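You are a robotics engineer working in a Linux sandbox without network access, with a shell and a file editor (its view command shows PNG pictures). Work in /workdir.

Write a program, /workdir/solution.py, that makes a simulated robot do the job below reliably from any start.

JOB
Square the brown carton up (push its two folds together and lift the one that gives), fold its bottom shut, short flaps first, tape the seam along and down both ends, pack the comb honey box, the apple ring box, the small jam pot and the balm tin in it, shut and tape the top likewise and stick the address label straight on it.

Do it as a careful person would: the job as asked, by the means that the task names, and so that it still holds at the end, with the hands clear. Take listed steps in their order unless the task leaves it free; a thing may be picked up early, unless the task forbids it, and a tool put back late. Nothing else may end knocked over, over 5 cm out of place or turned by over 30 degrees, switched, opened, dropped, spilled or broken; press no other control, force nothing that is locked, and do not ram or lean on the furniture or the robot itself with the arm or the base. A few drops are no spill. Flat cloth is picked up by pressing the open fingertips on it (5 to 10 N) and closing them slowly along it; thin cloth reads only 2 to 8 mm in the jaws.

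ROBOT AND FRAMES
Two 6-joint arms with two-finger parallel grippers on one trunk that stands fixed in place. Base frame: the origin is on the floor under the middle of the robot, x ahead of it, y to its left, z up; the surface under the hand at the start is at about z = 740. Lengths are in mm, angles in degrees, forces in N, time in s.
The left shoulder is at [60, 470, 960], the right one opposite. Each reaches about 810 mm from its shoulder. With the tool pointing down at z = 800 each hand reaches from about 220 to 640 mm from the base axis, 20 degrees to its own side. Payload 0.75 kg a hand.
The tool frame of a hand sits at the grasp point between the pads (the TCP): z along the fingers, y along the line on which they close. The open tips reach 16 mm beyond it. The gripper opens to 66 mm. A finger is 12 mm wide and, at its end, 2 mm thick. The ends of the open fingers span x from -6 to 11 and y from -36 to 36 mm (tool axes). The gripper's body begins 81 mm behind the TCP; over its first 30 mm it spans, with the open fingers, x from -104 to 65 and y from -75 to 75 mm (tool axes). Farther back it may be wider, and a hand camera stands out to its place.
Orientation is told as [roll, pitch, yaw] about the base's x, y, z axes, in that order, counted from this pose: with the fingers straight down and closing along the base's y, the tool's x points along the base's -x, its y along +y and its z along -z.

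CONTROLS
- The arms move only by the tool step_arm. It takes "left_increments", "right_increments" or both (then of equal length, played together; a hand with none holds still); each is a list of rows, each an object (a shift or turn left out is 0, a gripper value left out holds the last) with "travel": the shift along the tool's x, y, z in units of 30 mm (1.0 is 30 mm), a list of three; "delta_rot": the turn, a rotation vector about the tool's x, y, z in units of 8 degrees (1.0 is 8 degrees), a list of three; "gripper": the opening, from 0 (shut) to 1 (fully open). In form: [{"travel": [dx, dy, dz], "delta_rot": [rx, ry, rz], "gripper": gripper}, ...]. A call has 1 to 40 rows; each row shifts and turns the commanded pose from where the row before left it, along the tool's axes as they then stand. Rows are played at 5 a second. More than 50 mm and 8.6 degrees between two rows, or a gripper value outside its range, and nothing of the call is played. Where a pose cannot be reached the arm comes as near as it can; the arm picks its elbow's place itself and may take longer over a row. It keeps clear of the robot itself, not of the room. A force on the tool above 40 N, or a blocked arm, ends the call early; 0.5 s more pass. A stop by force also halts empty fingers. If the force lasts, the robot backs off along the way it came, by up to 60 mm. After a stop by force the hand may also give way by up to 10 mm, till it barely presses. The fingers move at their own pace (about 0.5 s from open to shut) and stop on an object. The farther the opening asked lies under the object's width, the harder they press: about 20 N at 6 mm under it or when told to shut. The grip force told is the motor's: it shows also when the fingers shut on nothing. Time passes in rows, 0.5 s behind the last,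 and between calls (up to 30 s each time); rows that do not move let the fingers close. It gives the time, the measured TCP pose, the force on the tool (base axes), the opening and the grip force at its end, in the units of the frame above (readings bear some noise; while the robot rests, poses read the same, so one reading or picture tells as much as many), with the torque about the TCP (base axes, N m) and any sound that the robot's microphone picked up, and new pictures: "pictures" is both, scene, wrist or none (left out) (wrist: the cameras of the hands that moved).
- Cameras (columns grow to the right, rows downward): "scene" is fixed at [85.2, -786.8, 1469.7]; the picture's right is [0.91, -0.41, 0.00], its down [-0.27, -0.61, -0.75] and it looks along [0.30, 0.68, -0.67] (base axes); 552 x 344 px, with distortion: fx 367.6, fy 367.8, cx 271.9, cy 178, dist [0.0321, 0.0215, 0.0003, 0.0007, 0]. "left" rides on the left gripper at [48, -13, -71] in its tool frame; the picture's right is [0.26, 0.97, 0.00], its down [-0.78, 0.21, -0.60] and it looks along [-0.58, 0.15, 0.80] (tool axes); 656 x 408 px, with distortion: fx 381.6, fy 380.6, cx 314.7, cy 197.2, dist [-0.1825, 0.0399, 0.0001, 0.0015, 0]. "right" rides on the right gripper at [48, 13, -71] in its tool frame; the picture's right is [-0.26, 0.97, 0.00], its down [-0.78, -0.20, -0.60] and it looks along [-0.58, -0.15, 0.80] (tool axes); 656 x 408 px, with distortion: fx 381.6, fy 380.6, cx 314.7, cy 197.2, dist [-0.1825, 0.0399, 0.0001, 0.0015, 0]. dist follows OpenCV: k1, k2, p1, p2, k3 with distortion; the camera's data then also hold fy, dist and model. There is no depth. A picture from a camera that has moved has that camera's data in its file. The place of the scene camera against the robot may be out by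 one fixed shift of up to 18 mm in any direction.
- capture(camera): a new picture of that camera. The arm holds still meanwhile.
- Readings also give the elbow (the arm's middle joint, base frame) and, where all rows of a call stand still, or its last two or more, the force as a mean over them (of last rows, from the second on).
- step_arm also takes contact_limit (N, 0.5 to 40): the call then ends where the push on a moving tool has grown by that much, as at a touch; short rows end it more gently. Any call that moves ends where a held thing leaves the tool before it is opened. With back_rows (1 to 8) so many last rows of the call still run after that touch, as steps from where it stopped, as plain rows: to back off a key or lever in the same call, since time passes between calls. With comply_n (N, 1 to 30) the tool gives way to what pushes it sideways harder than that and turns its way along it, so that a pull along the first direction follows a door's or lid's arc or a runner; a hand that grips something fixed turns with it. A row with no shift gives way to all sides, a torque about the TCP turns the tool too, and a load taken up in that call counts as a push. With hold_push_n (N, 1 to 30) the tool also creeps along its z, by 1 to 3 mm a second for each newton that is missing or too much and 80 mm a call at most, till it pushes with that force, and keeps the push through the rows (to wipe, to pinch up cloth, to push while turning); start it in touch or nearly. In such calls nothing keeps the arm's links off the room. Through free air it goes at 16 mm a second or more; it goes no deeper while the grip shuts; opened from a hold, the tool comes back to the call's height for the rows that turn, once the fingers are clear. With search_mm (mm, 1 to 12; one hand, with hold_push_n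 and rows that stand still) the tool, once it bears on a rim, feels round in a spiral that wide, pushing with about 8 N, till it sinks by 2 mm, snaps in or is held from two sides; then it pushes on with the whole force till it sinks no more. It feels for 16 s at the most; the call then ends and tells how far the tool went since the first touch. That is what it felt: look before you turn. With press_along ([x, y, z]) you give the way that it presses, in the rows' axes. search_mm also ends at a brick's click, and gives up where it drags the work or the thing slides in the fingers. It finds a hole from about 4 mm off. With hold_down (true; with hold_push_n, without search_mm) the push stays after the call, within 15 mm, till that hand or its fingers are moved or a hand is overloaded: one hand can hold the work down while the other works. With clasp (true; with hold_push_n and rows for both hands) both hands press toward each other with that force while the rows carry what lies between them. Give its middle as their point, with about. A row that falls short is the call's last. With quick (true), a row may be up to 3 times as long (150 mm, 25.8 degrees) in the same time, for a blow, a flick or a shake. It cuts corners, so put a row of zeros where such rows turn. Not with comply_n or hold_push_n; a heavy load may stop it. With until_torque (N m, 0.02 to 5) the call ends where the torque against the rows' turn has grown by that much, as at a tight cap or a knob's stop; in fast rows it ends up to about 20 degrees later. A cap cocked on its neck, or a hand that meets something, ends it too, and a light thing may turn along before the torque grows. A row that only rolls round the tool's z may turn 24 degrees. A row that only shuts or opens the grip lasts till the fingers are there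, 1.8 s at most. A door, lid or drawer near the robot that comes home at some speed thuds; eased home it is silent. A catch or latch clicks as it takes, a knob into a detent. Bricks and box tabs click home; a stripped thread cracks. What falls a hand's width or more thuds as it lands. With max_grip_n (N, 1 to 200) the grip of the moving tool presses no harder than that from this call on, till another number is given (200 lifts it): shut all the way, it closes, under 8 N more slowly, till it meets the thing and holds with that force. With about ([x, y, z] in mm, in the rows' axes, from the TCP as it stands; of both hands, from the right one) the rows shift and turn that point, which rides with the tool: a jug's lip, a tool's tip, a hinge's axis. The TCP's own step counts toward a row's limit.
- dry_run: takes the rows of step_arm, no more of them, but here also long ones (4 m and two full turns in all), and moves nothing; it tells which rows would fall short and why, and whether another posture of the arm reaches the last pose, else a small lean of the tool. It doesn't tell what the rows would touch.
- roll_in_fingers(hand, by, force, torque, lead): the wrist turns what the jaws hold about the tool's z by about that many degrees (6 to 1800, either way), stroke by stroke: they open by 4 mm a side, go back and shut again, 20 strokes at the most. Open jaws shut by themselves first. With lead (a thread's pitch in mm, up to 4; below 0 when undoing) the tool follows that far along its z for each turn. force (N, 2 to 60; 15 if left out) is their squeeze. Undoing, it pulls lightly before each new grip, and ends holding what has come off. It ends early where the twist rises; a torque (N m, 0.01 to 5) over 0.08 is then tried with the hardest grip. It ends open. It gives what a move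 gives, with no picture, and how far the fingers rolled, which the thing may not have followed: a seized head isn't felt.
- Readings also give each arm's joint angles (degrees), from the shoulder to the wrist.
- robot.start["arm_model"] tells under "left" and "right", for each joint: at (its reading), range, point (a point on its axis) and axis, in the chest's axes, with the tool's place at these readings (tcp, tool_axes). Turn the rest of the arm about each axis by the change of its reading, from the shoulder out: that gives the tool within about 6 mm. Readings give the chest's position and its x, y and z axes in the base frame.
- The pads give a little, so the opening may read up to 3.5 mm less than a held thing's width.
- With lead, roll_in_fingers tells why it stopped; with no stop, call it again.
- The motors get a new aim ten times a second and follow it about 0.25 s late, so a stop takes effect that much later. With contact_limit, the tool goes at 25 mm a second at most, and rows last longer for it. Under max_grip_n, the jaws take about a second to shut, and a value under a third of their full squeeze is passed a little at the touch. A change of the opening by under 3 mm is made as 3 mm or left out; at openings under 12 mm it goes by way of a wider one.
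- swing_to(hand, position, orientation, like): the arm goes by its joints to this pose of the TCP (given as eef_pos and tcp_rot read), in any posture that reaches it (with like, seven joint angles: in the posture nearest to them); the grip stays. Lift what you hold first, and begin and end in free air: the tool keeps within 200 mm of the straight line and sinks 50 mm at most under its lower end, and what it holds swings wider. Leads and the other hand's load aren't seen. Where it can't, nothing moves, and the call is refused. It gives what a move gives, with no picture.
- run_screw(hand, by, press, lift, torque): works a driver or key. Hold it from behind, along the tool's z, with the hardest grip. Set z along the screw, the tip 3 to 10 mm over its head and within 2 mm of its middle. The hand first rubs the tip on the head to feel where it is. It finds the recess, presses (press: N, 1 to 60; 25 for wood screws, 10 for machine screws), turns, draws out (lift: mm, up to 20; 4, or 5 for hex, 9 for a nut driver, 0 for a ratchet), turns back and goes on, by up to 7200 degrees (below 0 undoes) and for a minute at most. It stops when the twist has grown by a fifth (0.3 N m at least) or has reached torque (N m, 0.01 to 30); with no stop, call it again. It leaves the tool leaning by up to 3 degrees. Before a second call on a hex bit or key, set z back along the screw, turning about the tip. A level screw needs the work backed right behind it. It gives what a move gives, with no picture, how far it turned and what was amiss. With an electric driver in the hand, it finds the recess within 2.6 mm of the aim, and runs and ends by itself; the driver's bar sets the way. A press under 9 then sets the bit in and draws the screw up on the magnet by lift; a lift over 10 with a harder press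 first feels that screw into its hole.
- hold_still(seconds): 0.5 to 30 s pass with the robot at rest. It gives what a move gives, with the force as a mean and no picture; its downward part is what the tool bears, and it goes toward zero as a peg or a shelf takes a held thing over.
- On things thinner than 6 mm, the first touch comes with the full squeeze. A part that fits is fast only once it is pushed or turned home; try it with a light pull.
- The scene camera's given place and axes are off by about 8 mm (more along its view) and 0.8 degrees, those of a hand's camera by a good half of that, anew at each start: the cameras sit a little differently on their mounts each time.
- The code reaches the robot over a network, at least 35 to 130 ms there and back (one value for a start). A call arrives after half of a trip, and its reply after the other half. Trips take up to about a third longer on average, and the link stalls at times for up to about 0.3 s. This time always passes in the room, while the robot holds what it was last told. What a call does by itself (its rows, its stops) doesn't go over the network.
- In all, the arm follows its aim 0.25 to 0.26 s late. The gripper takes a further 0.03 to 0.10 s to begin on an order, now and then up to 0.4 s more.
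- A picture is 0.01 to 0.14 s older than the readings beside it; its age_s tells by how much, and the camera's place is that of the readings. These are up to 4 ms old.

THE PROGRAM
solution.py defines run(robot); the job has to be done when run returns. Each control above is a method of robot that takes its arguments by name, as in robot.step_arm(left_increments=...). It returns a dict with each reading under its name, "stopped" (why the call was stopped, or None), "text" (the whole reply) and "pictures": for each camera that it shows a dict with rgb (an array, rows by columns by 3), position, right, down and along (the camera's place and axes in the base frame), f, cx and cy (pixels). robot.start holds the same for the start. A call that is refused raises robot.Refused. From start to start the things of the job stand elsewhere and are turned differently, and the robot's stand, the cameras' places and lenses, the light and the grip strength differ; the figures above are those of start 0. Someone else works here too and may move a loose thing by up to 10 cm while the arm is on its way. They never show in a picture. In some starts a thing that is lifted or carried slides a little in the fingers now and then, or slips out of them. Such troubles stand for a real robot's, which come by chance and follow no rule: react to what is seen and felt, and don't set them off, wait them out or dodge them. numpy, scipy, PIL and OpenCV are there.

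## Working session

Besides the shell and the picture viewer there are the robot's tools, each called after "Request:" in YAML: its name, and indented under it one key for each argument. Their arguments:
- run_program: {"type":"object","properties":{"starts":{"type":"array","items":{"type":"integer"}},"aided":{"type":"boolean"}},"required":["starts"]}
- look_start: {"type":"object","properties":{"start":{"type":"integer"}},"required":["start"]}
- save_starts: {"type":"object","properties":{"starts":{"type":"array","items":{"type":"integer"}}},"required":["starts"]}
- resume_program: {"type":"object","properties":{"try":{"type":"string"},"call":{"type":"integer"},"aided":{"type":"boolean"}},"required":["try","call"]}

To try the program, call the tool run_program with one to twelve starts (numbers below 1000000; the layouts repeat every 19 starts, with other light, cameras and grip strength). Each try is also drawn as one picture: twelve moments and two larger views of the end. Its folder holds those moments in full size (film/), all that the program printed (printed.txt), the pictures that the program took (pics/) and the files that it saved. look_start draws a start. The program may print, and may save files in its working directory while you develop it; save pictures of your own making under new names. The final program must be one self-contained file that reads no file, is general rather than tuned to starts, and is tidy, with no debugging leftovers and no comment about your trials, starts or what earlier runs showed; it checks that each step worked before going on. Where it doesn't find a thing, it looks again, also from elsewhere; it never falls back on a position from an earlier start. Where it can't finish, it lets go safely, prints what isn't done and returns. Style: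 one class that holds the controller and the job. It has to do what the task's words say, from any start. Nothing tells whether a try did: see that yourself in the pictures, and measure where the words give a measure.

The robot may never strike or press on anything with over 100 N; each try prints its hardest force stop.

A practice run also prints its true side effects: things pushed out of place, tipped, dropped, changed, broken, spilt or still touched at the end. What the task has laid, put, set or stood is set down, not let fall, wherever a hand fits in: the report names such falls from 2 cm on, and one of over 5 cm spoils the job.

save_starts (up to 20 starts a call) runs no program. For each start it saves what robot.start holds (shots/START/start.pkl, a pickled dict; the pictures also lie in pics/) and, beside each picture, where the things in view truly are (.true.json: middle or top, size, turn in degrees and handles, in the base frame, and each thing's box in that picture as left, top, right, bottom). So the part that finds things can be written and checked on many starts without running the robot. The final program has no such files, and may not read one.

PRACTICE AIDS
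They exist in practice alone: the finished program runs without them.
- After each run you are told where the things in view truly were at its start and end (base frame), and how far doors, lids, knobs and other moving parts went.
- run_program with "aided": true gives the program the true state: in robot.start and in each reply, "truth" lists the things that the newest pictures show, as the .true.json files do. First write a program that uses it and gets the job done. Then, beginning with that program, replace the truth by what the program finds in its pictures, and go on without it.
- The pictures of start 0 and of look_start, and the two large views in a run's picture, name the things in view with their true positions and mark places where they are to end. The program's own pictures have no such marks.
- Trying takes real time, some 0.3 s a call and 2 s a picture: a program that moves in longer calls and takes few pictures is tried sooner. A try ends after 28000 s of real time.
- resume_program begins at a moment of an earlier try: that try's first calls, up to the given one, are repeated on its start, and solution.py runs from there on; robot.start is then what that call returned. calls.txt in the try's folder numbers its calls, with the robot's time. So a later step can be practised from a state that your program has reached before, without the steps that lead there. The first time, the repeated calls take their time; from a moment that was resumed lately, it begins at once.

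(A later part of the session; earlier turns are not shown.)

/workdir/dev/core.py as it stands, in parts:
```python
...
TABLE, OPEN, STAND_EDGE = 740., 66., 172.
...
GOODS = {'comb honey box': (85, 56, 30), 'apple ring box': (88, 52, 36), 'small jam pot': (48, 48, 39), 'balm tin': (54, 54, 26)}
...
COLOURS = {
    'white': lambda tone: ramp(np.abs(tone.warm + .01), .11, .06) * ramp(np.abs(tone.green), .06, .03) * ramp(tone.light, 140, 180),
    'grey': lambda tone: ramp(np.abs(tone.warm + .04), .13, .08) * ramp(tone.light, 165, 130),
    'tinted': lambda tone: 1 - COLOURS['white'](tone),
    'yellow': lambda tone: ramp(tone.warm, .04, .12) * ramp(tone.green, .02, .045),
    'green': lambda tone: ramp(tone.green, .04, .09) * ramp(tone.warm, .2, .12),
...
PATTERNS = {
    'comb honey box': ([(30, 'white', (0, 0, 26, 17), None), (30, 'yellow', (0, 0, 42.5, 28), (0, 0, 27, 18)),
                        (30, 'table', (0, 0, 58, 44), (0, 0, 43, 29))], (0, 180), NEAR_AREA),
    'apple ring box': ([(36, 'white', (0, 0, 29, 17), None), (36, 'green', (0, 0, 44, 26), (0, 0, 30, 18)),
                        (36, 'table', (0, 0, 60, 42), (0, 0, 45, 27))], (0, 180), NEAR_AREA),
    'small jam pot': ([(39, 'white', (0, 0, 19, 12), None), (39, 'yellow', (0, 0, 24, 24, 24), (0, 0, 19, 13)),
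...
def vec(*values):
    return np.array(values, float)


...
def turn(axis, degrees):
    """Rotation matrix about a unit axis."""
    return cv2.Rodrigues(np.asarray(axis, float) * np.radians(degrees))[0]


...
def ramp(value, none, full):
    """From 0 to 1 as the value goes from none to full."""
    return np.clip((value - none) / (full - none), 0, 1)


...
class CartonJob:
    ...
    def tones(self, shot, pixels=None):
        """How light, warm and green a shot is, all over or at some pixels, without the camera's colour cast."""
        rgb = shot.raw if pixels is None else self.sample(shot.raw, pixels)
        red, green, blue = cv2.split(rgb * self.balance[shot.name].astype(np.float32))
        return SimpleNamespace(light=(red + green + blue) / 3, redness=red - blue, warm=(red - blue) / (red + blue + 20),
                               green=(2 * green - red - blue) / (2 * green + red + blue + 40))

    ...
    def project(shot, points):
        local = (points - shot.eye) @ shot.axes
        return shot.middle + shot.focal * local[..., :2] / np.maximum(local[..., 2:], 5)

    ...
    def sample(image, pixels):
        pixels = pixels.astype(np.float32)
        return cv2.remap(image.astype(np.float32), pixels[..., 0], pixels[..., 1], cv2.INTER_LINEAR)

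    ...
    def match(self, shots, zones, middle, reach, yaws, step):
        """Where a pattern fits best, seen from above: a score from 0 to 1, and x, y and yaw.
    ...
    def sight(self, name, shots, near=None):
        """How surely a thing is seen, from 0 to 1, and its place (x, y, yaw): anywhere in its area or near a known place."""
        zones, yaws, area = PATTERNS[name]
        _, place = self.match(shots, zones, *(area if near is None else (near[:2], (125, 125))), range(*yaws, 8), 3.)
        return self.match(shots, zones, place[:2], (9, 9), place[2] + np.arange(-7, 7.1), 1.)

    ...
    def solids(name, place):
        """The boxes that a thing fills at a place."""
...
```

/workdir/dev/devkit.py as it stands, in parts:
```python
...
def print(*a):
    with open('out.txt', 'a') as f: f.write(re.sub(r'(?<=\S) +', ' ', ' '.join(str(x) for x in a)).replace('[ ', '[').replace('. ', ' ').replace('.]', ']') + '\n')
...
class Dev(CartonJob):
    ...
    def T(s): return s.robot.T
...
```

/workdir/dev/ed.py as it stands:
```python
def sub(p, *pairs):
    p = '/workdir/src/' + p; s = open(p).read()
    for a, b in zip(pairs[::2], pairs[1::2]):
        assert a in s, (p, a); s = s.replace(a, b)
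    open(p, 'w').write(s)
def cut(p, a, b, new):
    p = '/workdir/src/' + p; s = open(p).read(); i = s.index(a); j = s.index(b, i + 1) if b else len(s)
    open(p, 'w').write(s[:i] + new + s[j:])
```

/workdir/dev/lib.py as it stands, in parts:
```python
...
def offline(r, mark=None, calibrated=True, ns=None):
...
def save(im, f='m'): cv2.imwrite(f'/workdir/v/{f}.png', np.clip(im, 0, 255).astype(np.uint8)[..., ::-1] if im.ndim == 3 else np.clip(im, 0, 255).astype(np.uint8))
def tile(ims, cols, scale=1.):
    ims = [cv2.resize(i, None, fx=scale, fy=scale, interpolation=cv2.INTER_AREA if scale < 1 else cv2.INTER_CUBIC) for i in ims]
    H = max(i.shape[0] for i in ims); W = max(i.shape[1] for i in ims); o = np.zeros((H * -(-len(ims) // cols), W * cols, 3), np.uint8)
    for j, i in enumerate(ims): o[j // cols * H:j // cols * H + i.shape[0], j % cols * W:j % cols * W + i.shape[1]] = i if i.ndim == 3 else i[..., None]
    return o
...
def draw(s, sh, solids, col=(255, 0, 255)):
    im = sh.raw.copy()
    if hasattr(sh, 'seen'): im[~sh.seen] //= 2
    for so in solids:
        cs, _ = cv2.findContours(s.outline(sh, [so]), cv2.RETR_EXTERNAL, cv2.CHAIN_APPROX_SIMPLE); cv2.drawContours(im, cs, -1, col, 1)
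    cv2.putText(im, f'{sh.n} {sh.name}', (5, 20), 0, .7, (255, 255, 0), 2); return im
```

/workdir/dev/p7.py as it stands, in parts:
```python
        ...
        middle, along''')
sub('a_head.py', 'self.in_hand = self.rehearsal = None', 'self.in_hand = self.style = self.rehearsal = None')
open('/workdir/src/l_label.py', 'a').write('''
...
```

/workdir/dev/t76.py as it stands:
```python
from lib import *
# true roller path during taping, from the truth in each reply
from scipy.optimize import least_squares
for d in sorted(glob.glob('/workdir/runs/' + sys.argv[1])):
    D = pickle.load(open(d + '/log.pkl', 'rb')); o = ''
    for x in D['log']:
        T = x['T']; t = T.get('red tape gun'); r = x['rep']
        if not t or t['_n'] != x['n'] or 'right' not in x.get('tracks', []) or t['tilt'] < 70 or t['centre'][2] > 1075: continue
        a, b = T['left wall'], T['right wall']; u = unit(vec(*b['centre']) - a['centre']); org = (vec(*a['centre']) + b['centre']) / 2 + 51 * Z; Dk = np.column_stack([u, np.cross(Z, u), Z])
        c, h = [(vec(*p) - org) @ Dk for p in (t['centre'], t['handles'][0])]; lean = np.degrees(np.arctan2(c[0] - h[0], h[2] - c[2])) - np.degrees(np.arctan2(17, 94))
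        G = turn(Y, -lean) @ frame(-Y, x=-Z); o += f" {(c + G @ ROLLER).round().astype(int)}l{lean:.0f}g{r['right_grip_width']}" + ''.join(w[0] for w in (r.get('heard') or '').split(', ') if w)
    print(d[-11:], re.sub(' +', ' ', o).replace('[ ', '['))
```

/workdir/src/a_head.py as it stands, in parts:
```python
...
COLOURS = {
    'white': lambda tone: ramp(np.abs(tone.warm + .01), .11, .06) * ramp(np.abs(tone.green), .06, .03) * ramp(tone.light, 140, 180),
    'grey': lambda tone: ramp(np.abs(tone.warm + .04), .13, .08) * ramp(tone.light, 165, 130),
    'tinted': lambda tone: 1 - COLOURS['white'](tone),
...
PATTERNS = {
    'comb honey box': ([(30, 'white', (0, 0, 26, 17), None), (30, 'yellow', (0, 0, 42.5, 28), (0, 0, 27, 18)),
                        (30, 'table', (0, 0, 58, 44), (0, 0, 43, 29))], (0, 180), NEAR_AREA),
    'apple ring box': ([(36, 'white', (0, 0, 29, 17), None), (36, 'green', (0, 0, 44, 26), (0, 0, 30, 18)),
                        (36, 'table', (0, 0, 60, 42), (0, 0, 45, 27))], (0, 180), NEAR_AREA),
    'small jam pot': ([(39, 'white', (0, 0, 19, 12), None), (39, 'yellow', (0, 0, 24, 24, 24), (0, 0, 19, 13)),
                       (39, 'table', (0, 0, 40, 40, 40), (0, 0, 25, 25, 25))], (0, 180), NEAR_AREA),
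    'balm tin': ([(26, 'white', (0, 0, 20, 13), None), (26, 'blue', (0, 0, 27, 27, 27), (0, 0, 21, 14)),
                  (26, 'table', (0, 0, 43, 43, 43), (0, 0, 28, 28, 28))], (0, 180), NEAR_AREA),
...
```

Request:
resume_program:
  try: "070_start59"
  call: 283
  aided: true

```text
start 59: the program ran to its end; ended at 1357 s after 218 calls; force stops 0; side effects: none; picture: runs/071_start59/film.png
truly, at the start (base frame, mm): brown carton middle [347.0, -190.0, 742.0], turned -105.0 degrees; comb honey box middle [372.0, 44.0, 755.0], turned -25.0 degrees; brown carton inside top [304.0, -179.0, 828.0], turned -105.0 degrees; apple ring box middle [443.0, 258.0, 758.0], turned 139.0 degrees; small jam pot middle [284.0, 171.0, 759.0], turned -126.0 degrees; balm tin middle [526.0, -35.0, 753.0], turned -96.0 degrees; address label middle [503.0, 100.0, 815.0], turned -90.0 degrees; brown carton front top flap middle [438.0, -214.0, 742.0], turned to 0.0 degrees (shut 90.0, open 0.0); brown carton left top flap middle [443.0, -179.0, 749.0], turned to 0.0 degrees (shut 90.0, open 0.0); brown carton left wall middle [356.0, -157.0, 749.0], turned to 2.0 degrees (shut 90.0, open 0.0); brown carton back top flap middle [395.0, -379.0, 752.0], turned to 0.0 degrees (shut 90.0, open 0.0); brown carton back wall middle [304.0, -355.0, 752.0], turned to 178.0 degrees (shut 90.0, open 0.0); brown carton front bottom flap middle [256.0, -167.0, 742.0], turned to 0.0 degrees (shut 90.0, open 0.0); brown carton left bottom flap middle [269.0, -134.0, 749.0], turned to 0.0 degrees (shut 90.0, open 0.0); brown carton back bottom flap middle [214.0, -331.0, 752.0], turned to 0.0 degrees (shut 90.0, open 0.0); label feeder middle [529.0, 100.0, 777.0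], turned -90.0 degrees
truly, at the end (base frame, mm): brown carton middle [445.0, -181.0, 792.0], turned -67.0 degrees; address label middle [404.0, -196.0, 845.0], turned -158.0 degrees; brown carton right top flap middle [395.0, -289.0, 839.0], turned to 89.9 degrees (shut 90.0, open 0.0); brown carton back top flap middle [326.0, -235.0, 843.0], turned to 90.2 degrees (shut 90.0, open 0.0); brown carton front top flap middle [405.0, -197.0, 843.0], turned to 90.2 degrees (shut 90.0, open 0.0); brown carton right wall middle [413.0, -329.0, 792.0], turned to 88.6 degrees (shut 90.0, open 0.0); brown carton left top flap middle [336.0, -143.0, 839.0], turned to 89.9 degrees (shut 90.0, open 0.0); brown carton back wall middle [287.0, -252.0, 792.0], turned to 91.4 degrees (shut 90.0, open 0.0); label feeder middle [529.0, 100.0, 777.0], turned -90.0 degrees; brown carton left wall middle [318.0, -104.0, 792.0], turned to 88.6 degrees (shut 90.0, open 0.0); red tape gun middle [378.0, -595.0, 769.0], turned 0.0 degrees; leaflet middle [690.0, -326.0, 873.0], turned -94.0 degrees
truly, parts that move: brown carton front top flap turns from 90 (shut) to 0 (open) degrees: 0 at the start, -4.1 to 90.3 on the way, 90.2 at the end; brown carton left top flap turns from 90 (shut) to 0 (open) degrees: 0 at the start, 0 to 93.3 on the way, 89.9 at the end; brown carton left wall turns from 90 (shut) to 0 (open) degrees: 2 at the start, 2 to 135 on the way, 88.6 at the end; brown carton back top flap turns from 90 (shut) to 0 (open) degrees: 0 at the start, -0.9 to 90.3 on the way, 90.2 at the end; brown carton back wall turns from 90 (shut) to 0 (open) degrees: 178 at the start, 45 to 178 on the way, 91.4 at the end; brown carton front bottom flap turns from 90 (shut) to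 0 (open) degrees: 0 at the start, -1.2 to 90.3 on the way, 90 at the end; brown carton left bottom flap turns from 90 (shut) to 0 (open) degrees: 0 at the start, -0.1 to 94.4 on the way, 89.7 at the end; brown carton back bottom flap turns from 90 (shut) to 0 (open) degrees: 0 at the start, -2.4 to 90.3 on the way, 90.1 at the end
```

```bash
cd /workdir; grep -v "^  File\|^    " runs/071_start59/out.txt | cut -c1-200; cd dev; python3 t76.py "071_start*"; ls ../runs/071_start59/film
```

```text
  #294 drag apple ring box [240 -97 776] [45 78 0] 0 True from [375 -205] -69
  #294 carry apple ring box 10 ('right', (295, 30, 40), (180, 0, -3))
  #297 not there: apple ring box
  #314 stowed apple ring box True [53 27 51] tilt 0
== pack_good #314 846s cpu6
  #314 carry small jam pot 10 ('left', (295, 15, 0), (345, 0, 0))
  #321 find small jam pot 0.53 [288 173 55] err [3 2 -0]
  #332 find small jam pot 0.44 [296 15 179] err [1 2 -0]
  #337 find small jam pot 0.44 [296 15 1] err [1 2 0]
  #348 stowed small jam pot True [-45 25 -35] tilt 0
== pack_good2 #348 927s cpu8
  #348 carry balm tin 3 ('right', (295, 15, 0), (135, -24, 0))
  #365 find balm tin 0.45 [296 12 178] err [1 2 -0]
  #369 find balm tin 0.35 [334 73 96] err [39 63 -0]
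  #379 stowed balm tin True [44 32 -33] tilt 0
== pack_good3 #379 1000s cpu10
#382 carton [377 -207] y-68 sq91 314/339
== set_upright #382 1006s cpu11
  crease_short_flaps room 5 [-17, 0]
#390 carton [376 -207] y-69 sq91 297/337 [2 49 1 45] true[1 48 0 45 90 90 90 90]
#412 carton [366 -203] y-70 sq92 363/384 192/363 246/371 [54 90 52 90] true[53 88 51 88 90 90 90 90]
== fold_flaps #412 1090s cpu13
  #413 find tape gun 0.83 [384 -613 14] err [-5 -0 -0]
  #415 find tape gun 0.48 [435 -629 109] err [46 -16 -85]
  keeps [5 0 -3] [-88 -18 1]
  gun in hand [5 0 -3] [-88 -18 0] g 21.8 
  #424 aim [-0 0 6] [0 -4 -0] seen [61 19 101] true [64 19 99] [54 90 51 90]
== aim_gun #424 1122s cpu17
  lags -2,1,2 17,2,5rr 11,-1,-1r 5,10,14rrr -1,-2,-2rrr -15,-2,-5rr -17,-3,-5r -13,-3,-4r -10,1,7rSrS -2,-1,-1rS -3,0,1
  gun in hand [4 2 -8] [-90 -15 -2] g 21.8 
  keeps [6 -1 -10] [-87 -18 -2]
== run_tape #454 1209s cpu19
#457 carton [374 -215] y-67 sq92 390/447 360/411
  tape 29 30 30 32 31 32 32 32 32 32 31 34 23 23 18 17
== shut_and_tape_top #459 1226s cpu20
  #461 find tape gun 0.59 [389 -615 16] err [-6 1 2]
  #471 find tape gun 0.79 [389 -593 0] err [-6 -0 -1]
== put_gun_back #471 1252s cpu23
== take_label #482 1285s cpu24
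  lay_label room -3 [0, 55, 0]
#497 carton [375 -214] y-67 sq91 354/400
  label [0.9 -1 ] true [-4 -53 43] -0.8369077760638817 0
== label_carton #497 1347s cpu26
071_start59  [165 -1 45]l28g21.8 [151 -1 -31]l16g21.8 [149 -1 -34]l15g21.8 [137 1 -28]l22g22.1rr [137 -1 -7]l21g22.1r [10 -3 14]l17g21.8rrr [-146 -3 -2]l55g21.8 [-132 -1 4]l53g21.8rr [-136 -2 -35]l52g21.8r [-137 0 -38]l43g21.8r [-136 2 -29]l39g21.8rsrs
00_0s.png
01_65s.png
02_135s.png
03_198s.png
04_308s.png
05_482s.png
06_746s.png
07_927s.png
08_1033s.png
09_1111s.png
10_1218s.png
11_1357s.png
```

View /workdir/runs/071_start59/film.png

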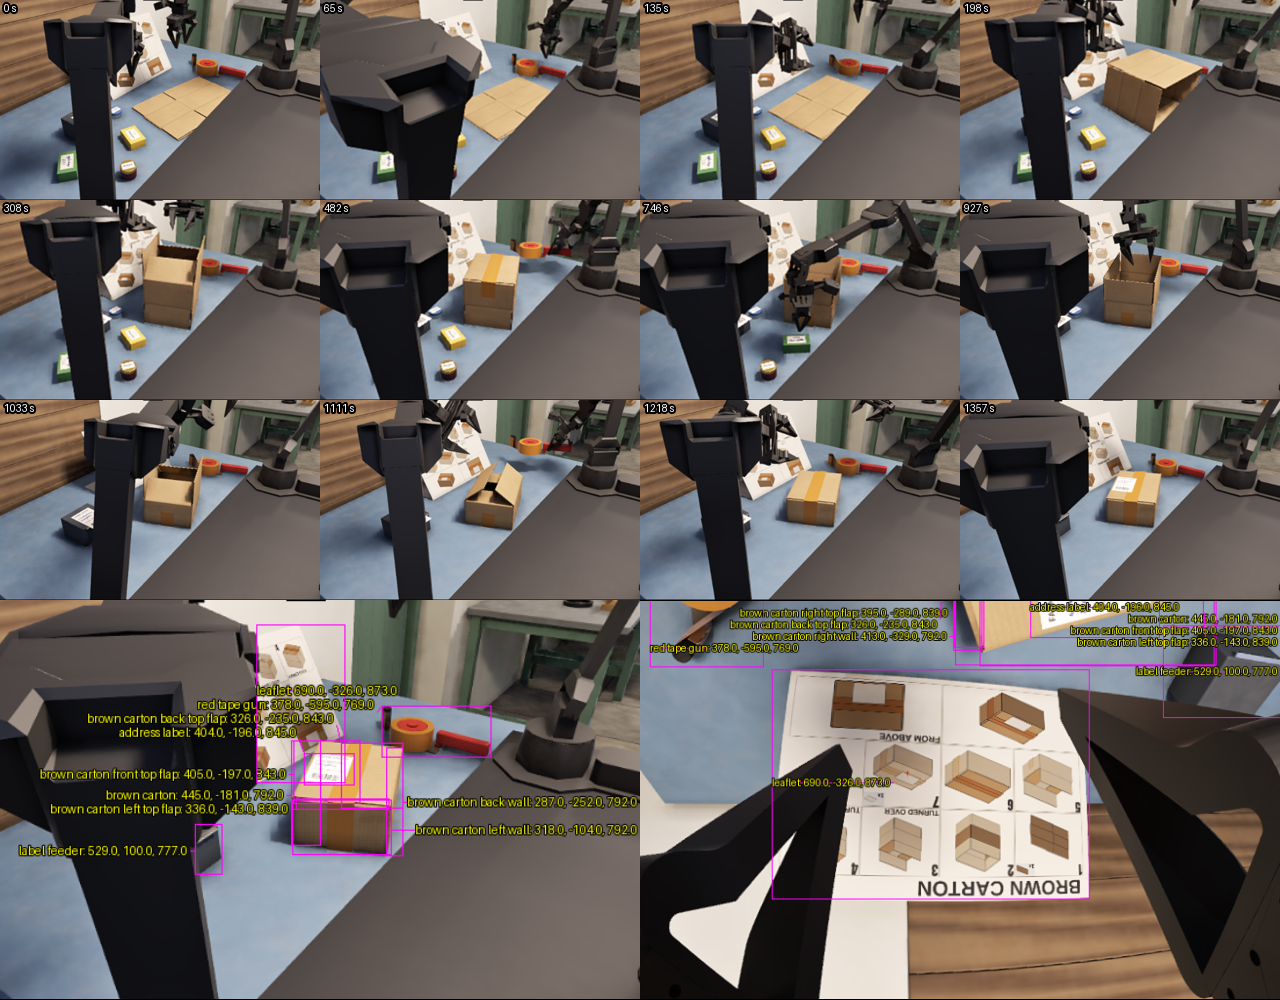

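```bash
cd /workdir/dev; cat > t79.py <<'E'
from lib import *
s, shots, D = offline('071_start59', 'pack_good', ns=[321, 332, 365])
print(s.balance)
ims = []
for sh, (name, p) in zip(shots, [('small jam pot', (288, 173, 55)), ('small jam pot', (296, 15, 179)), ('balm tin', (296, 12, 178))]):
    zs = PATTERNS[name][0]
    print(sh.n, sh.name, [round(s.match([sh], [z], p[:2], (2, 2), [p[2]], 1.)[0], 2) for z in zs])
    h = GOODS[name][2]
    for q in ((0, 0, h), (0, 20, h), (0, -20, h), (0, 45, 0), (45, 0, 0), (-45, 0, 0), (0, -45, 0)):
        px = s.project(sh, (vec(*p[:2], TABLE) + turn(Z, p[2]) @ q)[None, None]); t = s.tones(sh, px); print('   ', q, t.light.round(), t.warm.round(2).tolist(), t.green.round(2).tolist(), s.sample(sh.seen, px))
    ims.append(draw(s, sh, s.solids(name, p)))
save(tile(ims, 3, .7))
E
rm -f ../v/m.png; python3 t79.py
```

```text
{'left': array([1., 1., 1.]), 'right': array([1., 1., 1.]), 'scene': array([1. , 1. , 1.1])}
321 left [0.26, 0.78, 0.71]
    (0, 0, 39) [[34.]] [[-0.1599999964237213]] [[-0.09000000357627869]] [[1.]]
    (0, 20, 39) [[198.]] [[0.18000000715255737]] [[0.07000000029802322]] [[1.]]
    (0, -20, 39) [[131.]] [[0.4000000059604645]] [[0.07999999821186066]] [[1.]]
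    (0, 45, 0) [[159.]] [[-0.07999999821186066]] [[-0.009999999776482582]] [[0.]]
    (45, 0, 0) [[0.]] [[0.0]] [[0.0]] [[0.]]
    (-45, 0, 0) [[33.]] [[0.5199999809265137]] [[0.05999999865889549]] [[1.]]
    (0, -45, 0) [[160.]] [[-0.10999999940395355]] [[-0.009999999776482582]] [[1.]]
332 right [0.2, 0.83, 0.54]
    (0, 0, 39) [[123.]] [[0.0]] [[-0.019999999552965164]] [[1.]]
    (0, 20, 39) [[199.]] [[0.10999999940395355]] [[0.05000000074505806]] [[1.]]
    (0, -20, 39) [[150.]] [[0.3400000035762787]] [[0.07999999821186066]] [[1.]]
    (0, 45, 0) [[146.]] [[-0.07000000029802322]] [[0.0]] [[1.]]
    (45, 0, 0) [[158.]] [[-0.05999999865889549]] [[-0.0]] [[1.]]
    (-45, 0, 0) [[0.]] [[0.0]] [[0.0]] [[0.]]
    (0, -45, 0) [[149.]] [[-0.07999999821186066]] [[-0.0]] [[1.]]
365 right [0.37, 0.45, 0.56]
    (0, 0, 26) [[139.]] [[0.029999999329447746]] [[-0.009999999776482582]] [[1.]]
    (0, 20, 26) [[140.]] [[-0.10000000149011612]] [[-0.029999999329447746]] [[1.]]
    (0, -20, 26) [[104.]] [[-0.23999999463558197]] [[-0.05000000074505806]] [[1.]]
    (0, 45, 0) [[149.]] [[-0.07000000029802322]] [[-0.0]] [[1.]]
    (45, 0, 0) [[163.]] [[-0.05999999865889549]] [[-0.0]] [[1.]]
    (-45, 0, 0) [[0.]] [[0.0]] [[0.0]] [[0.]]
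    (0, -45, 0) [[150.]] [[-0.09000000357627869]] [[-0.0]] [[1.]]
```

View /workdir/v/m.png

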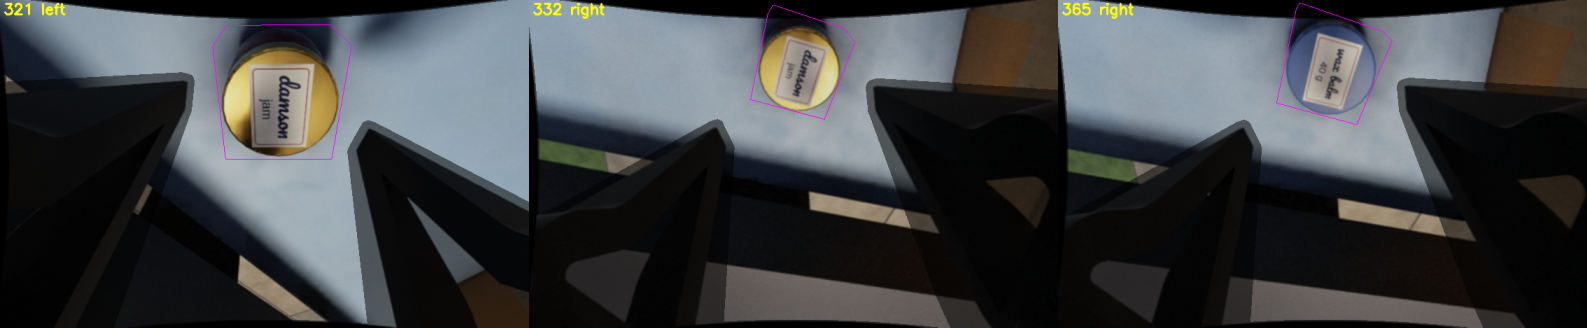

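```bash
cd /workdir/dev; head -c 900 ../runs/070_start74/calls.txt; echo; ls ../runs/070_start74/pics | head -5; ls ../runs/070_start74/pics | wc -l; cat > t80.py <<'E'
import os; os.environ['OMP_NUM_THREADS'] = '1'
from lib import *
from multiprocessing import Pool
hue = lambda tone: ramp(np.abs(tone.warm + .01), .11, .06) * ramp(np.abs(tone.green), .06, .03)
def one(r):
    cv2.setNumThreads(1); s, shots, D = offline(r, 'lay_gun_ready', ns=range(3, 15)); T = D['log'][14]['T']; o = r[-7:]
    for name in GOODS:
        zs = PATTERNS[name][0]; o += ' |'
        for lo in (140, 115):
            COLOURS['pale'] = lambda tone: hue(tone) * ramp(tone.light, lo, lo + 40)
            PATTERNS[name][0][0] = (zs[0][0], 'pale', *zs[0][2:]); sc, p = s.sight(name, shots)
            false = max(s.match(shots, zs, c, (40, 40), range(0, 180, 15), 3.)[0] for c in [T[n]['centre'][:2] for n in T if n in GOODS or n in ('address label', 'leaflet')] if np.hypot(*(vec(*c) - p[:2])) > 85)
            o += f" {sc:.2f}/{false:.2f}"
        o += f" e{np.hypot(*(p[:2] - T[name]['centre'][:2])):.0f}"
    return o
for o in Pool(2).imap(one, [d.split('/')[-1] for d in sorted(glob.glob('/workdir/runs/070*'))]): print(o, flush=True)
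E
time timeout 400 python3 t80.py
```

```text
1 0.8 s swing_to
2 1.6 s swing_to
3 3.7 s step_arm
4 6.3 s step_arm
5 11.6 s step_arm
6 15.0 s step_arm
7 20.6 s step_arm
8 26.4 s step_arm
9 31.0 s step_arm
10 35.0 s step_arm
11 41.9 s step_arm
12 44.3 s step_arm
13 46.7 s step_arm
14 49.1 s step_arm
15 83.1 s step_arm
16 89.2 s step_arm
17 90.8 s step_arm
18 92.0 s step_arm
19 93.7 s step_arm
20 95.1 s step_arm
21 96.4 s step_arm
22 97.8 s step_arm
23 99.1 s step_arm
24 100.5 s step_arm
25 101.8 s step_arm
26 103.2 s step_arm
27 107.8 s step_arm
28 109.3 s step_arm
29 112.6 s step_arm
30 116.5 s step_arm
31 116.5 s capture
32 124.0 s step_arm
33 129.9 s step_arm
34 130.7 s step_arm
35 132.8 s step_arm
36 133.9 s step_arm
37 135.1 s step_arm
38 136.3 s step_arm
39 138.0 s step_arm
40 139.4 s step_arm
41 140.7 s step_arm
42 142.1 s step_arm
43 143.4 s step_arm
44 144.8 s step_arm
45 146.2 s step_arm
46 147.3 s step_arm
47 148.5 s step_a
000_left.json
000_left.png
000_right.json
000_right.png
000_scene.json
372
start42 | 0.90/0.41 0.90/0.42 e5 | 0.92/0.28 0.92/0.29 e6 | 0.85/0.56 0.87/0.56 e7 | 0.93/0.34 0.94/0.35 e7
start52 | 0.83/0.41 0.84/0.43 e3 | 0.88/0.21 0.88/0.22 e3 | 0.80/0.51 0.80/0.52 e3 | 0.91/0.31 0.91/0.31 e4
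start59 | 0.82/0.46 0.82/0.47 e6 | 0.87/0.21 0.88/0.21 e4 | 0.71/0.50 0.72/0.50 e4 | 0.88/0.41 0.89/0.42 e7
start60 | 0.73/0.49 0.73/0.50 e4 | 0.82/0.26 0.83/0.34 e4 | 0.66/0.47 0.67/0.48 e4 | 0.64/0.37 0.64/0.38 e4
start68 | 0.88/0.44 0.88/0.44 e6 | 0.92/0.26 0.92/0.26 e7 | 0.80/0.53 0.80/0.53 e8 | 0.77/0.27 0.77/0.27 e7
start69 | 0.75/0.44 0.75/0.44 e4 | 0.83/0.20 0.84/0.20 e3 | 0.64/0.47 0.64/0.47 e4 | 0.88/0.38 0.88/0.38 e3
start71 | 0.84/0.44 0.85/0.44 e4 | 0.89/0.53 0.89/0.53 e3 | 0.80/0.53 0.80/0.53 e4 | 0.91/0.34 0.91/0.34 e5
start72 | 0.85/0.46 0.85/0.47 e1 | 0.84/0.38 0.85/0.41 e1 | 0.80/0.51 0.81/0.52 e3 | 0.84/0.28 0.84/0.28 e2
start73 | 0.80/0.51 0.80/0.52 e2 | 0.86/0.18 0.86/0.19 e2 | 0.85/0.49 0.85/0.49 e3 | 0.68/0.19 0.69/0.19 e2
start74 | 0.81/0.41 0.82/0.46 e3 | 0.86/0.23 0.87/0.30 e4 | 0.72/0.52 0.73/0.52 e4 | 0.90/0.35 0.91/0.35 e3
real	1m3.383s
user	1m53.768s
sys	0m6.140s
```

```bash
cd /workdir/dev; cat > x.py <<'E'
from ed import *
sub('a_head.py', """    'white': lambda tone: ramp(np.abs(tone.warm + .01), .11, .06) * ramp(np.abs(tone.green), .06, .03) * ramp(tone.light, 140, 180),
""", """    'pale': lambda tone: ramp(np.abs(tone.warm + .01), .11, .06) * ramp(np.abs(tone.green), .06, .03) * ramp(tone.light, 115, 155),
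    'white': lambda tone: COLOURS['pale'](tone) * ramp(tone.light, 140, 180),
""", "(30, 'white'", "(30, 'pale'", "(36, 'white'", "(36, 'pale'", "(39, 'white'", "(39, 'pale'", "(26, 'white'", "(26, 'pale'")
E
python3 x.py; python3 mk.py final; time python3 flow.py 0 1 5 18; cat ../src/l_label.py; grep -c "" ../solution.py
```

```text
0: nudge lay_label=-0 21s
1: slide[ 480 -635   15] nudge slide[ 485 -576    9] 19s
5: nudge lay_label=-0 22s
18: nudge lay_label=-0 19s

    # ---------------------------------------------------------------- labelling

    def take_label(self, pitch, skew):
        """Pinch the end of the label that overhangs its feeder, and draw it off. False if the feeder has been moved."""
        x, y, heading = self.places['label feeder']

        def at(back, up, opening):
            return tip(vec(x, y, LABEL_TOP + up) - turn(Z, heading) @ X * (LABEL[0] / 2 - 12 + back), pointing(heading + skew, pitch, -90), opening)

        self.travel('left', *at(40, 10, 24))
        if not self.rehearsal and not self.still_there('label feeder', 'left'):
            return False
        self.move(at(25, 0, 24), rest=1)
        self.settle('left')
        self.move(at(0, -1, 24), speed=30, rest=1)
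        self.grip('left', 0)
        self.move([at(12, 2, 0), at(40, 15, 0), at(60, 130, 0)], speed=50)
        self.label_grip = turn(Y, 27 - pitch) @ pointing(skew, pitch, -90)
        self.load['left'] = [(3, 0, 45, 25), (3, 0, 85, 30)]
        return True

    def lay_label(self, heading, pitch, flip):
        """Lay the label along the far flap, its free end first; pin it with the right hand, let go and rub it down."""
        def left(slope, back=0, up=0, opening=0):
            reach = LABEL[0] - 12
            return self.deck(*tip(vec(LABEL[0] / 2 - reach * cos(slope) - back, 44, 5 + reach * sin(slope) + up), self.label_grip, opening))

        def right(along, up, opening=44):
            return self.deck(*tip(vec(along, 44, 3 + up), pointing(180 + heading, pitch, flip), opening, (3 + 5 * cos(flip), 0, 17)))

        def dabs(alongs, opening):
            return [right(along, up, opening) for along in alongs for up in (12, -6, -6, 12)]

        self.travel('left', *left(36, 0, 45))
        self.load['left'] = []
        self.move(left(36, 0, 12), rest=1)
        self.settle('left', tolerance=1)
        self.move([left(slope) for slope in (36, 27, 18, 9, 2)], speed=30)
        self.travel('right', *right(42, 50))
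        self.move(right=dabs((42, 4), 44)[:-1], speed=40)
        self.move([left(2, 0, 4, 10), left(2, 25, 5, 10), left(2, 70, 60, 10)], speed=30)
        self.move(right=[right(4, 12)] + dabs((-28, -47), 58) + dabs((-40, 0, 40), 16) + dabs((48, 26, -4), 58) + [right(0, 70)], speed=45)

    def label_on_carton(self, shots):
        """How surely the label is seen on the carton, and by how many degrees it is askew."""
        height = self.deck(2 * Z, Z)[0][2] - TABLE
        zones = [(height, 'white', (0, 0, 57, 38), None), (height, 'tinted', (0, 0, 63, 44), (0, 0, 57, 38))]
        score, place = self.match(shots, zones, self.deck(44 * Y, Z)[0][:2], (50, 40), self.carton_yaw() + np.arange(-24, 25.), 2.)
        return score, place[2] - self.carton_yaw()

    def stick_label(self):
        """True once the label is on the carton."""
        self.park('right')
        self.search('label feeder')
        if self.perform(self.take_label, (16, 20, 25, 30), (0, -8, 8, -16, 16, -24), touch=('label feeder',)):
            self.perform(self.lay_label, (0, 20, -20, 40, -40), (70, 55, 80), (0, 180))
            self.park('left')
            score, askew = self.label_on_carton(self.locate(*HANDS))
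            if score > .5 and abs(askew) > 6:
                print(f'The label is {abs(askew):.0f} degrees askew.')
            return score > .5
        return False
1991
real	0m43.123s
user	1m21.710s
sys	0m0.265s
```

Request:
run_program:
  starts: [114,115,119,120,121,122,123,124,127,132,109,112]
  aided: false

```text
start 114: the program ran to its end; ended at 1563 s after 556 calls; force stops 1, the hardest at 40 N; side effects: none; picture: runs/072_start114/film.png
truly, at the start (base frame, mm): brown carton middle [358.0, -195.0, 742.0], turned -90.0 degrees; comb honey box middle [294.0, -3.0, 755.0], turned -97.0 degrees; brown carton inside top [313.0, -195.0, 828.0], turned -90.0 degrees; apple ring box middle [444.0, 189.0, 758.0], turned 153.0 degrees; small jam pot middle [253.0, 130.0, 759.0], turned -90.0 degrees; balm tin middle [337.0, 169.0, 753.0], turned -168.0 degrees; address label middle [503.0, 50.0, 815.0], turned -90.0 degrees; brown carton front top flap middle [452.0, -195.0, 742.0], turned to 0.0 degrees (shut 90.0, open 0.0); brown carton left top flap middle [448.0, -160.0, 749.0], turned to 0.0 degrees (shut 90.0, open 0.0); brown carton back top flap middle [452.0, -365.0, 752.0], turned to 0.0 degrees (shut 90.0, open 0.0); brown carton left wall middle [358.0, -160.0, 749.0], turned to 2.0 degrees (shut 90.0, open 0.0); brown carton back wall middle [358.0, -365.0, 752.0], turned to 178.0 degrees (shut 90.0, open 0.0); brown carton right top flap middle [448.0, -400.0, 745.0], turned to -0.0 degrees (shut 90.0, open 0.0); brown carton right wall middle [358.0, -400.0, 745.0], turned to 2.0 degrees (shut 90.0, open 0.0); brown carton front bottom flap middle [264.0, -195.0, 742.0], turned to 0.0 degrees (shut 90.0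, open 0.0); brown carton left bottom flap middle [268.0, -160.0, 749.0], turned to 0.0 degrees (shut 90.0, open 0.0)
truly, at the end (base frame, mm): brown carton middle [460.0, -199.0, 792.0], turned -66.0 degrees; address label middle [421.0, -216.0, 845.0], turned -156.0 degrees; brown carton right top flap middle [412.0, -307.0, 839.0], turned to 89.9 degrees (shut 90.0, open 0.0); brown carton back top flap middle [341.0, -253.0, 843.0], turned to 90.1 degrees (shut 90.0, open 0.0); brown carton front top flap middle [420.0, -216.0, 843.0], turned to 90.1 degrees (shut 90.0, open 0.0); brown carton right wall middle [430.0, -346.0, 792.0], turned to 89.2 degrees (shut 90.0, open 0.0); brown carton left top flap middle [350.0, -163.0, 839.0], turned to 89.9 degrees (shut 90.0, open 0.0); brown carton back wall middle [302.0, -271.0, 792.0], turned to 90.8 degrees (shut 90.0, open 0.0); label feeder middle [530.0, 49.0, 777.0], turned -89.0 degrees; brown carton left wall middle [332.0, -123.0, 792.0], turned to 89.2 degrees (shut 90.0, open 0.0); red tape gun middle [398.0, -627.0, 769.0], turned 8.0 degrees
truly, parts that move: brown carton front top flap turns from 90 (shut) to 0 (open) degrees: 0 at the start, -3.9 to 90.3 on the way, 90.1 at the end; brown carton left top flap turns from 90 (shut) to 0 (open) degrees: 0 at the start, 0 to 97.6 on the way, 89.9 at the end; brown carton back top flap turns from 90 (shut) to 0 (open) degrees: 0 at the start, -0.1 to 90.3 on the way, 90.1 at the end; brown carton left wall turns from 90 (shut) to 0 (open) degrees: 2 at the start, 2 to 135 on the way, 89.2 at the end; brown carton back wall turns from 90 (shut) to 0 (open) degrees: 178 at the start, 45 to 178 on the way, 90.8 at the end; brown carton right top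 flap turns from 90 (shut) to 0 (open) degrees: -0 at the start, -0 to 99.1 on the way, 89.9 at the end; brown carton right wall turns from 90 (shut) to 0 (open) degrees: 2 at the start, 2 to 103.4 on the way, 89.2 at the end; brown carton front bottom flap turns from 90 (shut) to 0 (open) degrees: 0 at the start, -1.1 to 90.3 on the way, 90.1 at the end
The tape may not reach down both ends.

start 115: the program ran to its end; ended at 1203 s after 426 calls; force stops 0; side effects: none; picture: runs/072_start115/film.png
truly, at the start (base frame, mm): brown carton middle [384.0, -203.0, 742.0], turned -56.0 degrees; comb honey box middle [293.0, 64.0, 755.0], turned -79.0 degrees; brown carton inside top [347.0, -228.0, 828.0], turned -56.0 degrees; apple ring box middle [407.0, 52.0, 758.0], turned -104.0 degrees; small jam pot middle [423.0, 242.0, 759.0], turned 70.0 degrees; balm tin middle [315.0, 192.0, 753.0], turned 165.0 degrees; address label middle [541.0, 137.0, 815.0], turned -61.0 degrees; brown carton left wall middle [364.0, -174.0, 749.0], turned to 2.0 degrees (shut 90.0, open 0.0); brown carton left bottom flap middle [289.0, -225.0, 749.0], turned to 0.0 degrees (shut 90.0, open 0.0); brown carton front bottom flap middle [306.0, -256.0, 742.0], turned to 0.0 degrees (shut 90.0, open 0.0); brown carton left top flap middle [438.0, -124.0, 749.0], turned to 0.0 degrees (shut 90.0, open 0.0); brown carton front top flap middle [461.0, -151.0, 742.0], turned to 0.0 degrees (shut 90.0, open 0.0); brown carton back wall middle [479.0, -344.0, 752.0], turned to 178.0 degrees (shut 90.0, open 0.0); brown carton back bottom flap middle [401.0, -397.0, 752.0], turned to 0.0 degrees (shut 90.0, open 0.0); brown carton back top flap middle [557.0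, -291.0, 752.0], turned to 0.0 degrees (shut 90.0, open 0.0); label feeder middle [564.0, 150.0, 777.0], turned -61.0 degrees
truly, at the end (base frame, mm): brown carton middle [450.0, -165.0, 792.0], turned -66.0 degrees; address label middle [412.0, -184.0, 845.0], turned -158.0 degrees; brown carton right top flap middle [402.0, -275.0, 839.0], turned to 89.8 degrees (shut 90.0, open 0.0); brown carton back top flap middle [332.0, -222.0, 843.0], turned to 90.1 degrees (shut 90.0, open 0.0); brown carton front top flap middle [410.0, -183.0, 843.0], turned to 90.0 degrees (shut 90.0, open 0.0); brown carton right wall middle [420.0, -314.0, 792.0], turned to 88.4 degrees (shut 90.0, open 0.0); brown carton back wall middle [293.0, -239.0, 792.0], turned to 91.6 degrees (shut 90.0, open 0.0); brown carton left top flap middle [341.0, -130.0, 839.0], turned to 89.8 degrees (shut 90.0, open 0.0); label feeder middle [564.0, 150.0, 777.0], turned -61.0 degrees; brown carton left wall middle [322.0, -91.0, 792.0], turned to 88.4 degrees (shut 90.0, open 0.0); red tape gun middle [489.0, -575.0, 769.0], turned 8.0 degrees
truly, parts that move: brown carton left wall turns from 90 (shut) to 0 (open) degrees: 2 at the start, 2 to 135 on the way, 88.4 at the end; brown carton left bottom flap turns from 90 (shut) to 0 (open) degrees: 0 at the start, 0 to 97.9 on the way, 89.7 at the end; brown carton front bottom flap turns from 90 (shut) to 0 (open) degrees: 0 at the start, 0 to 90.3 on the way, 90 at the end; brown carton left top flap turns from 90 (shut) to 0 (open) degrees: 0 at the start, 0 to 100.2 on the way, 89.8 at the end; brown carton front top flap turns from 90 (shut) to 0 (open) degrees: 0 at the start, -4.1 to 90.2 on the way, 90 at the end; brown carton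 back wall turns from 90 (shut) to 0 (open) degrees: 178 at the start, 45 to 178 on the way, 91.6 at the end; brown carton back bottom flap turns from 90 (shut) to 0 (open) degrees: 0 at the start, -4.6 to 90.3 on the way, 90 at the end; brown carton back top flap turns from 90 (shut) to 0 (open) degrees: 0 at the start, -0.8 to 90.3 on the way, 90.1 at the end

start 119: the program ran to its end; ended at 1587 s after 569 calls; force stops 1, the hardest at 40 N; side effects: none; picture: runs/072_start119/film.png
truly, at the start (base frame, mm): brown carton middle [358.0, -145.0, 742.0], turned -90.0 degrees; comb honey box middle [253.0, 70.0, 755.0], turned -87.0 degrees; brown carton inside top [313.0, -145.0, 828.0], turned -90.0 degrees; apple ring box middle [380.0, 79.0, 758.0], turned 174.0 degrees; small jam pot middle [292.0, 238.0, 759.0], turned 8.0 degrees; balm tin middle [435.0, 207.0, 753.0], turned -171.0 degrees; address label middle [503.0, 100.0, 815.0], turned -90.0 degrees; label feeder middle [529.0, 100.0, 777.0], turned -90.0 degrees; brown carton left wall middle [358.0, -110.0, 749.0], turned to 2.0 degrees (shut 90.0, open 0.0); brown carton left bottom flap middle [268.0, -110.0, 749.0], turned to 0.0 degrees (shut 90.0, open 0.0); brown carton front bottom flap middle [264.0, -145.0, 742.0], turned to 0.0 degrees (shut 90.0, open 0.0); brown carton left top flap middle [448.0, -110.0, 749.0], turned to 0.0 degrees (shut 90.0, open 0.0); brown carton front top flap middle [452.0, -145.0, 742.0], turned to 0.0 degrees (shut 90.0, open 0.0); brown carton back wall middle [358.0, -315.0, 752.0], turned to 178.0 degrees (shut 90.0, open 0.0); brown carton back bottom flap middle [264.0, -315.0, 752.0], turned to 0.0 degrees (shut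 90.0, open 0.0); brown carton back top flap middle [452.0, -315.0, 752.0], turned to 0.0 degrees (shut 90.0, open 0.0)
truly, at the end (base frame, mm): brown carton middle [445.0, -167.0, 792.0], turned -72.0 degrees; comb honey box middle [398.0, -130.0, 762.0], turned -73.0 degrees; address label middle [503.0, 100.0, 815.0], turned -90.0 degrees; brown carton right top flap middle [387.0, -272.0, 839.0], turned to 89.8 degrees (shut 90.0, open 0.0); brown carton back top flap middle [324.0, -214.0, 843.0], turned to 90.1 degrees (shut 90.0, open 0.0); brown carton front top flap middle [404.0, -181.0, 843.0], turned to 89.9 degrees (shut 90.0, open 0.0); brown carton right wall middle [402.0, -313.0, 792.0], turned to 87.7 degrees (shut 90.0, open 0.0); brown carton back wall middle [283.0, -227.0, 792.0], turned to 92.3 degrees (shut 90.0, open 0.0); brown carton left top flap middle [341.0, -122.0, 839.0], turned to 89.8 degrees (shut 90.0, open 0.0); label feeder middle [529.0, 100.0, 777.0], turned -90.0 degrees; brown carton left wall middle [326.0, -81.0, 792.0], turned to 87.7 degrees (shut 90.0, open 0.0)
truly, parts that move: brown carton left wall turns from 90 (shut) to 0 (open) degrees: 2 at the start, 2 to 133 on the way, 87.7 at the end; brown carton left bottom flap turns from 90 (shut) to 0 (open) degrees: 0 at the start, -0.1 to 98.3 on the way, 89.7 at the end; brown carton front bottom flap turns from 90 (shut) to 0 (open) degrees: 0 at the start, -1.4 to 90.3 on the way, 90 at the end; brown carton left top flap turns from 90 (shut) to 0 (open) degrees: 0 at the start, 0 to 92.6 on the way, 89.8 at the end; brown carton front top flap turns from 90 (shut) to 0 (open) degrees: 0 at the start, -3.9 to 90.1 on the way, 89.9 at the end; brown carton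 back wall turns from 90 (shut) to 0 (open) degrees: 178 at the start, 47 to 178 on the way, 92.3 at the end; brown carton back bottom flap turns from 90 (shut) to 0 (open) degrees: 0 at the start, -2.3 to 90.3 on the way, 90 at the end; brown carton back top flap turns from 90 (shut) to 0 (open) degrees: 0 at the start, -0.2 to 90.3 on the way, 90.1 at the end
Stopped: the tape gun is nowhere to be seen. Not done: shut and tape top, put gun back, label carton

start 120: the program ran to its end; ended at 706 s after 226 calls; force stops 1, the hardest at 40 N; side effects: none; picture: runs/072_start120/film.png
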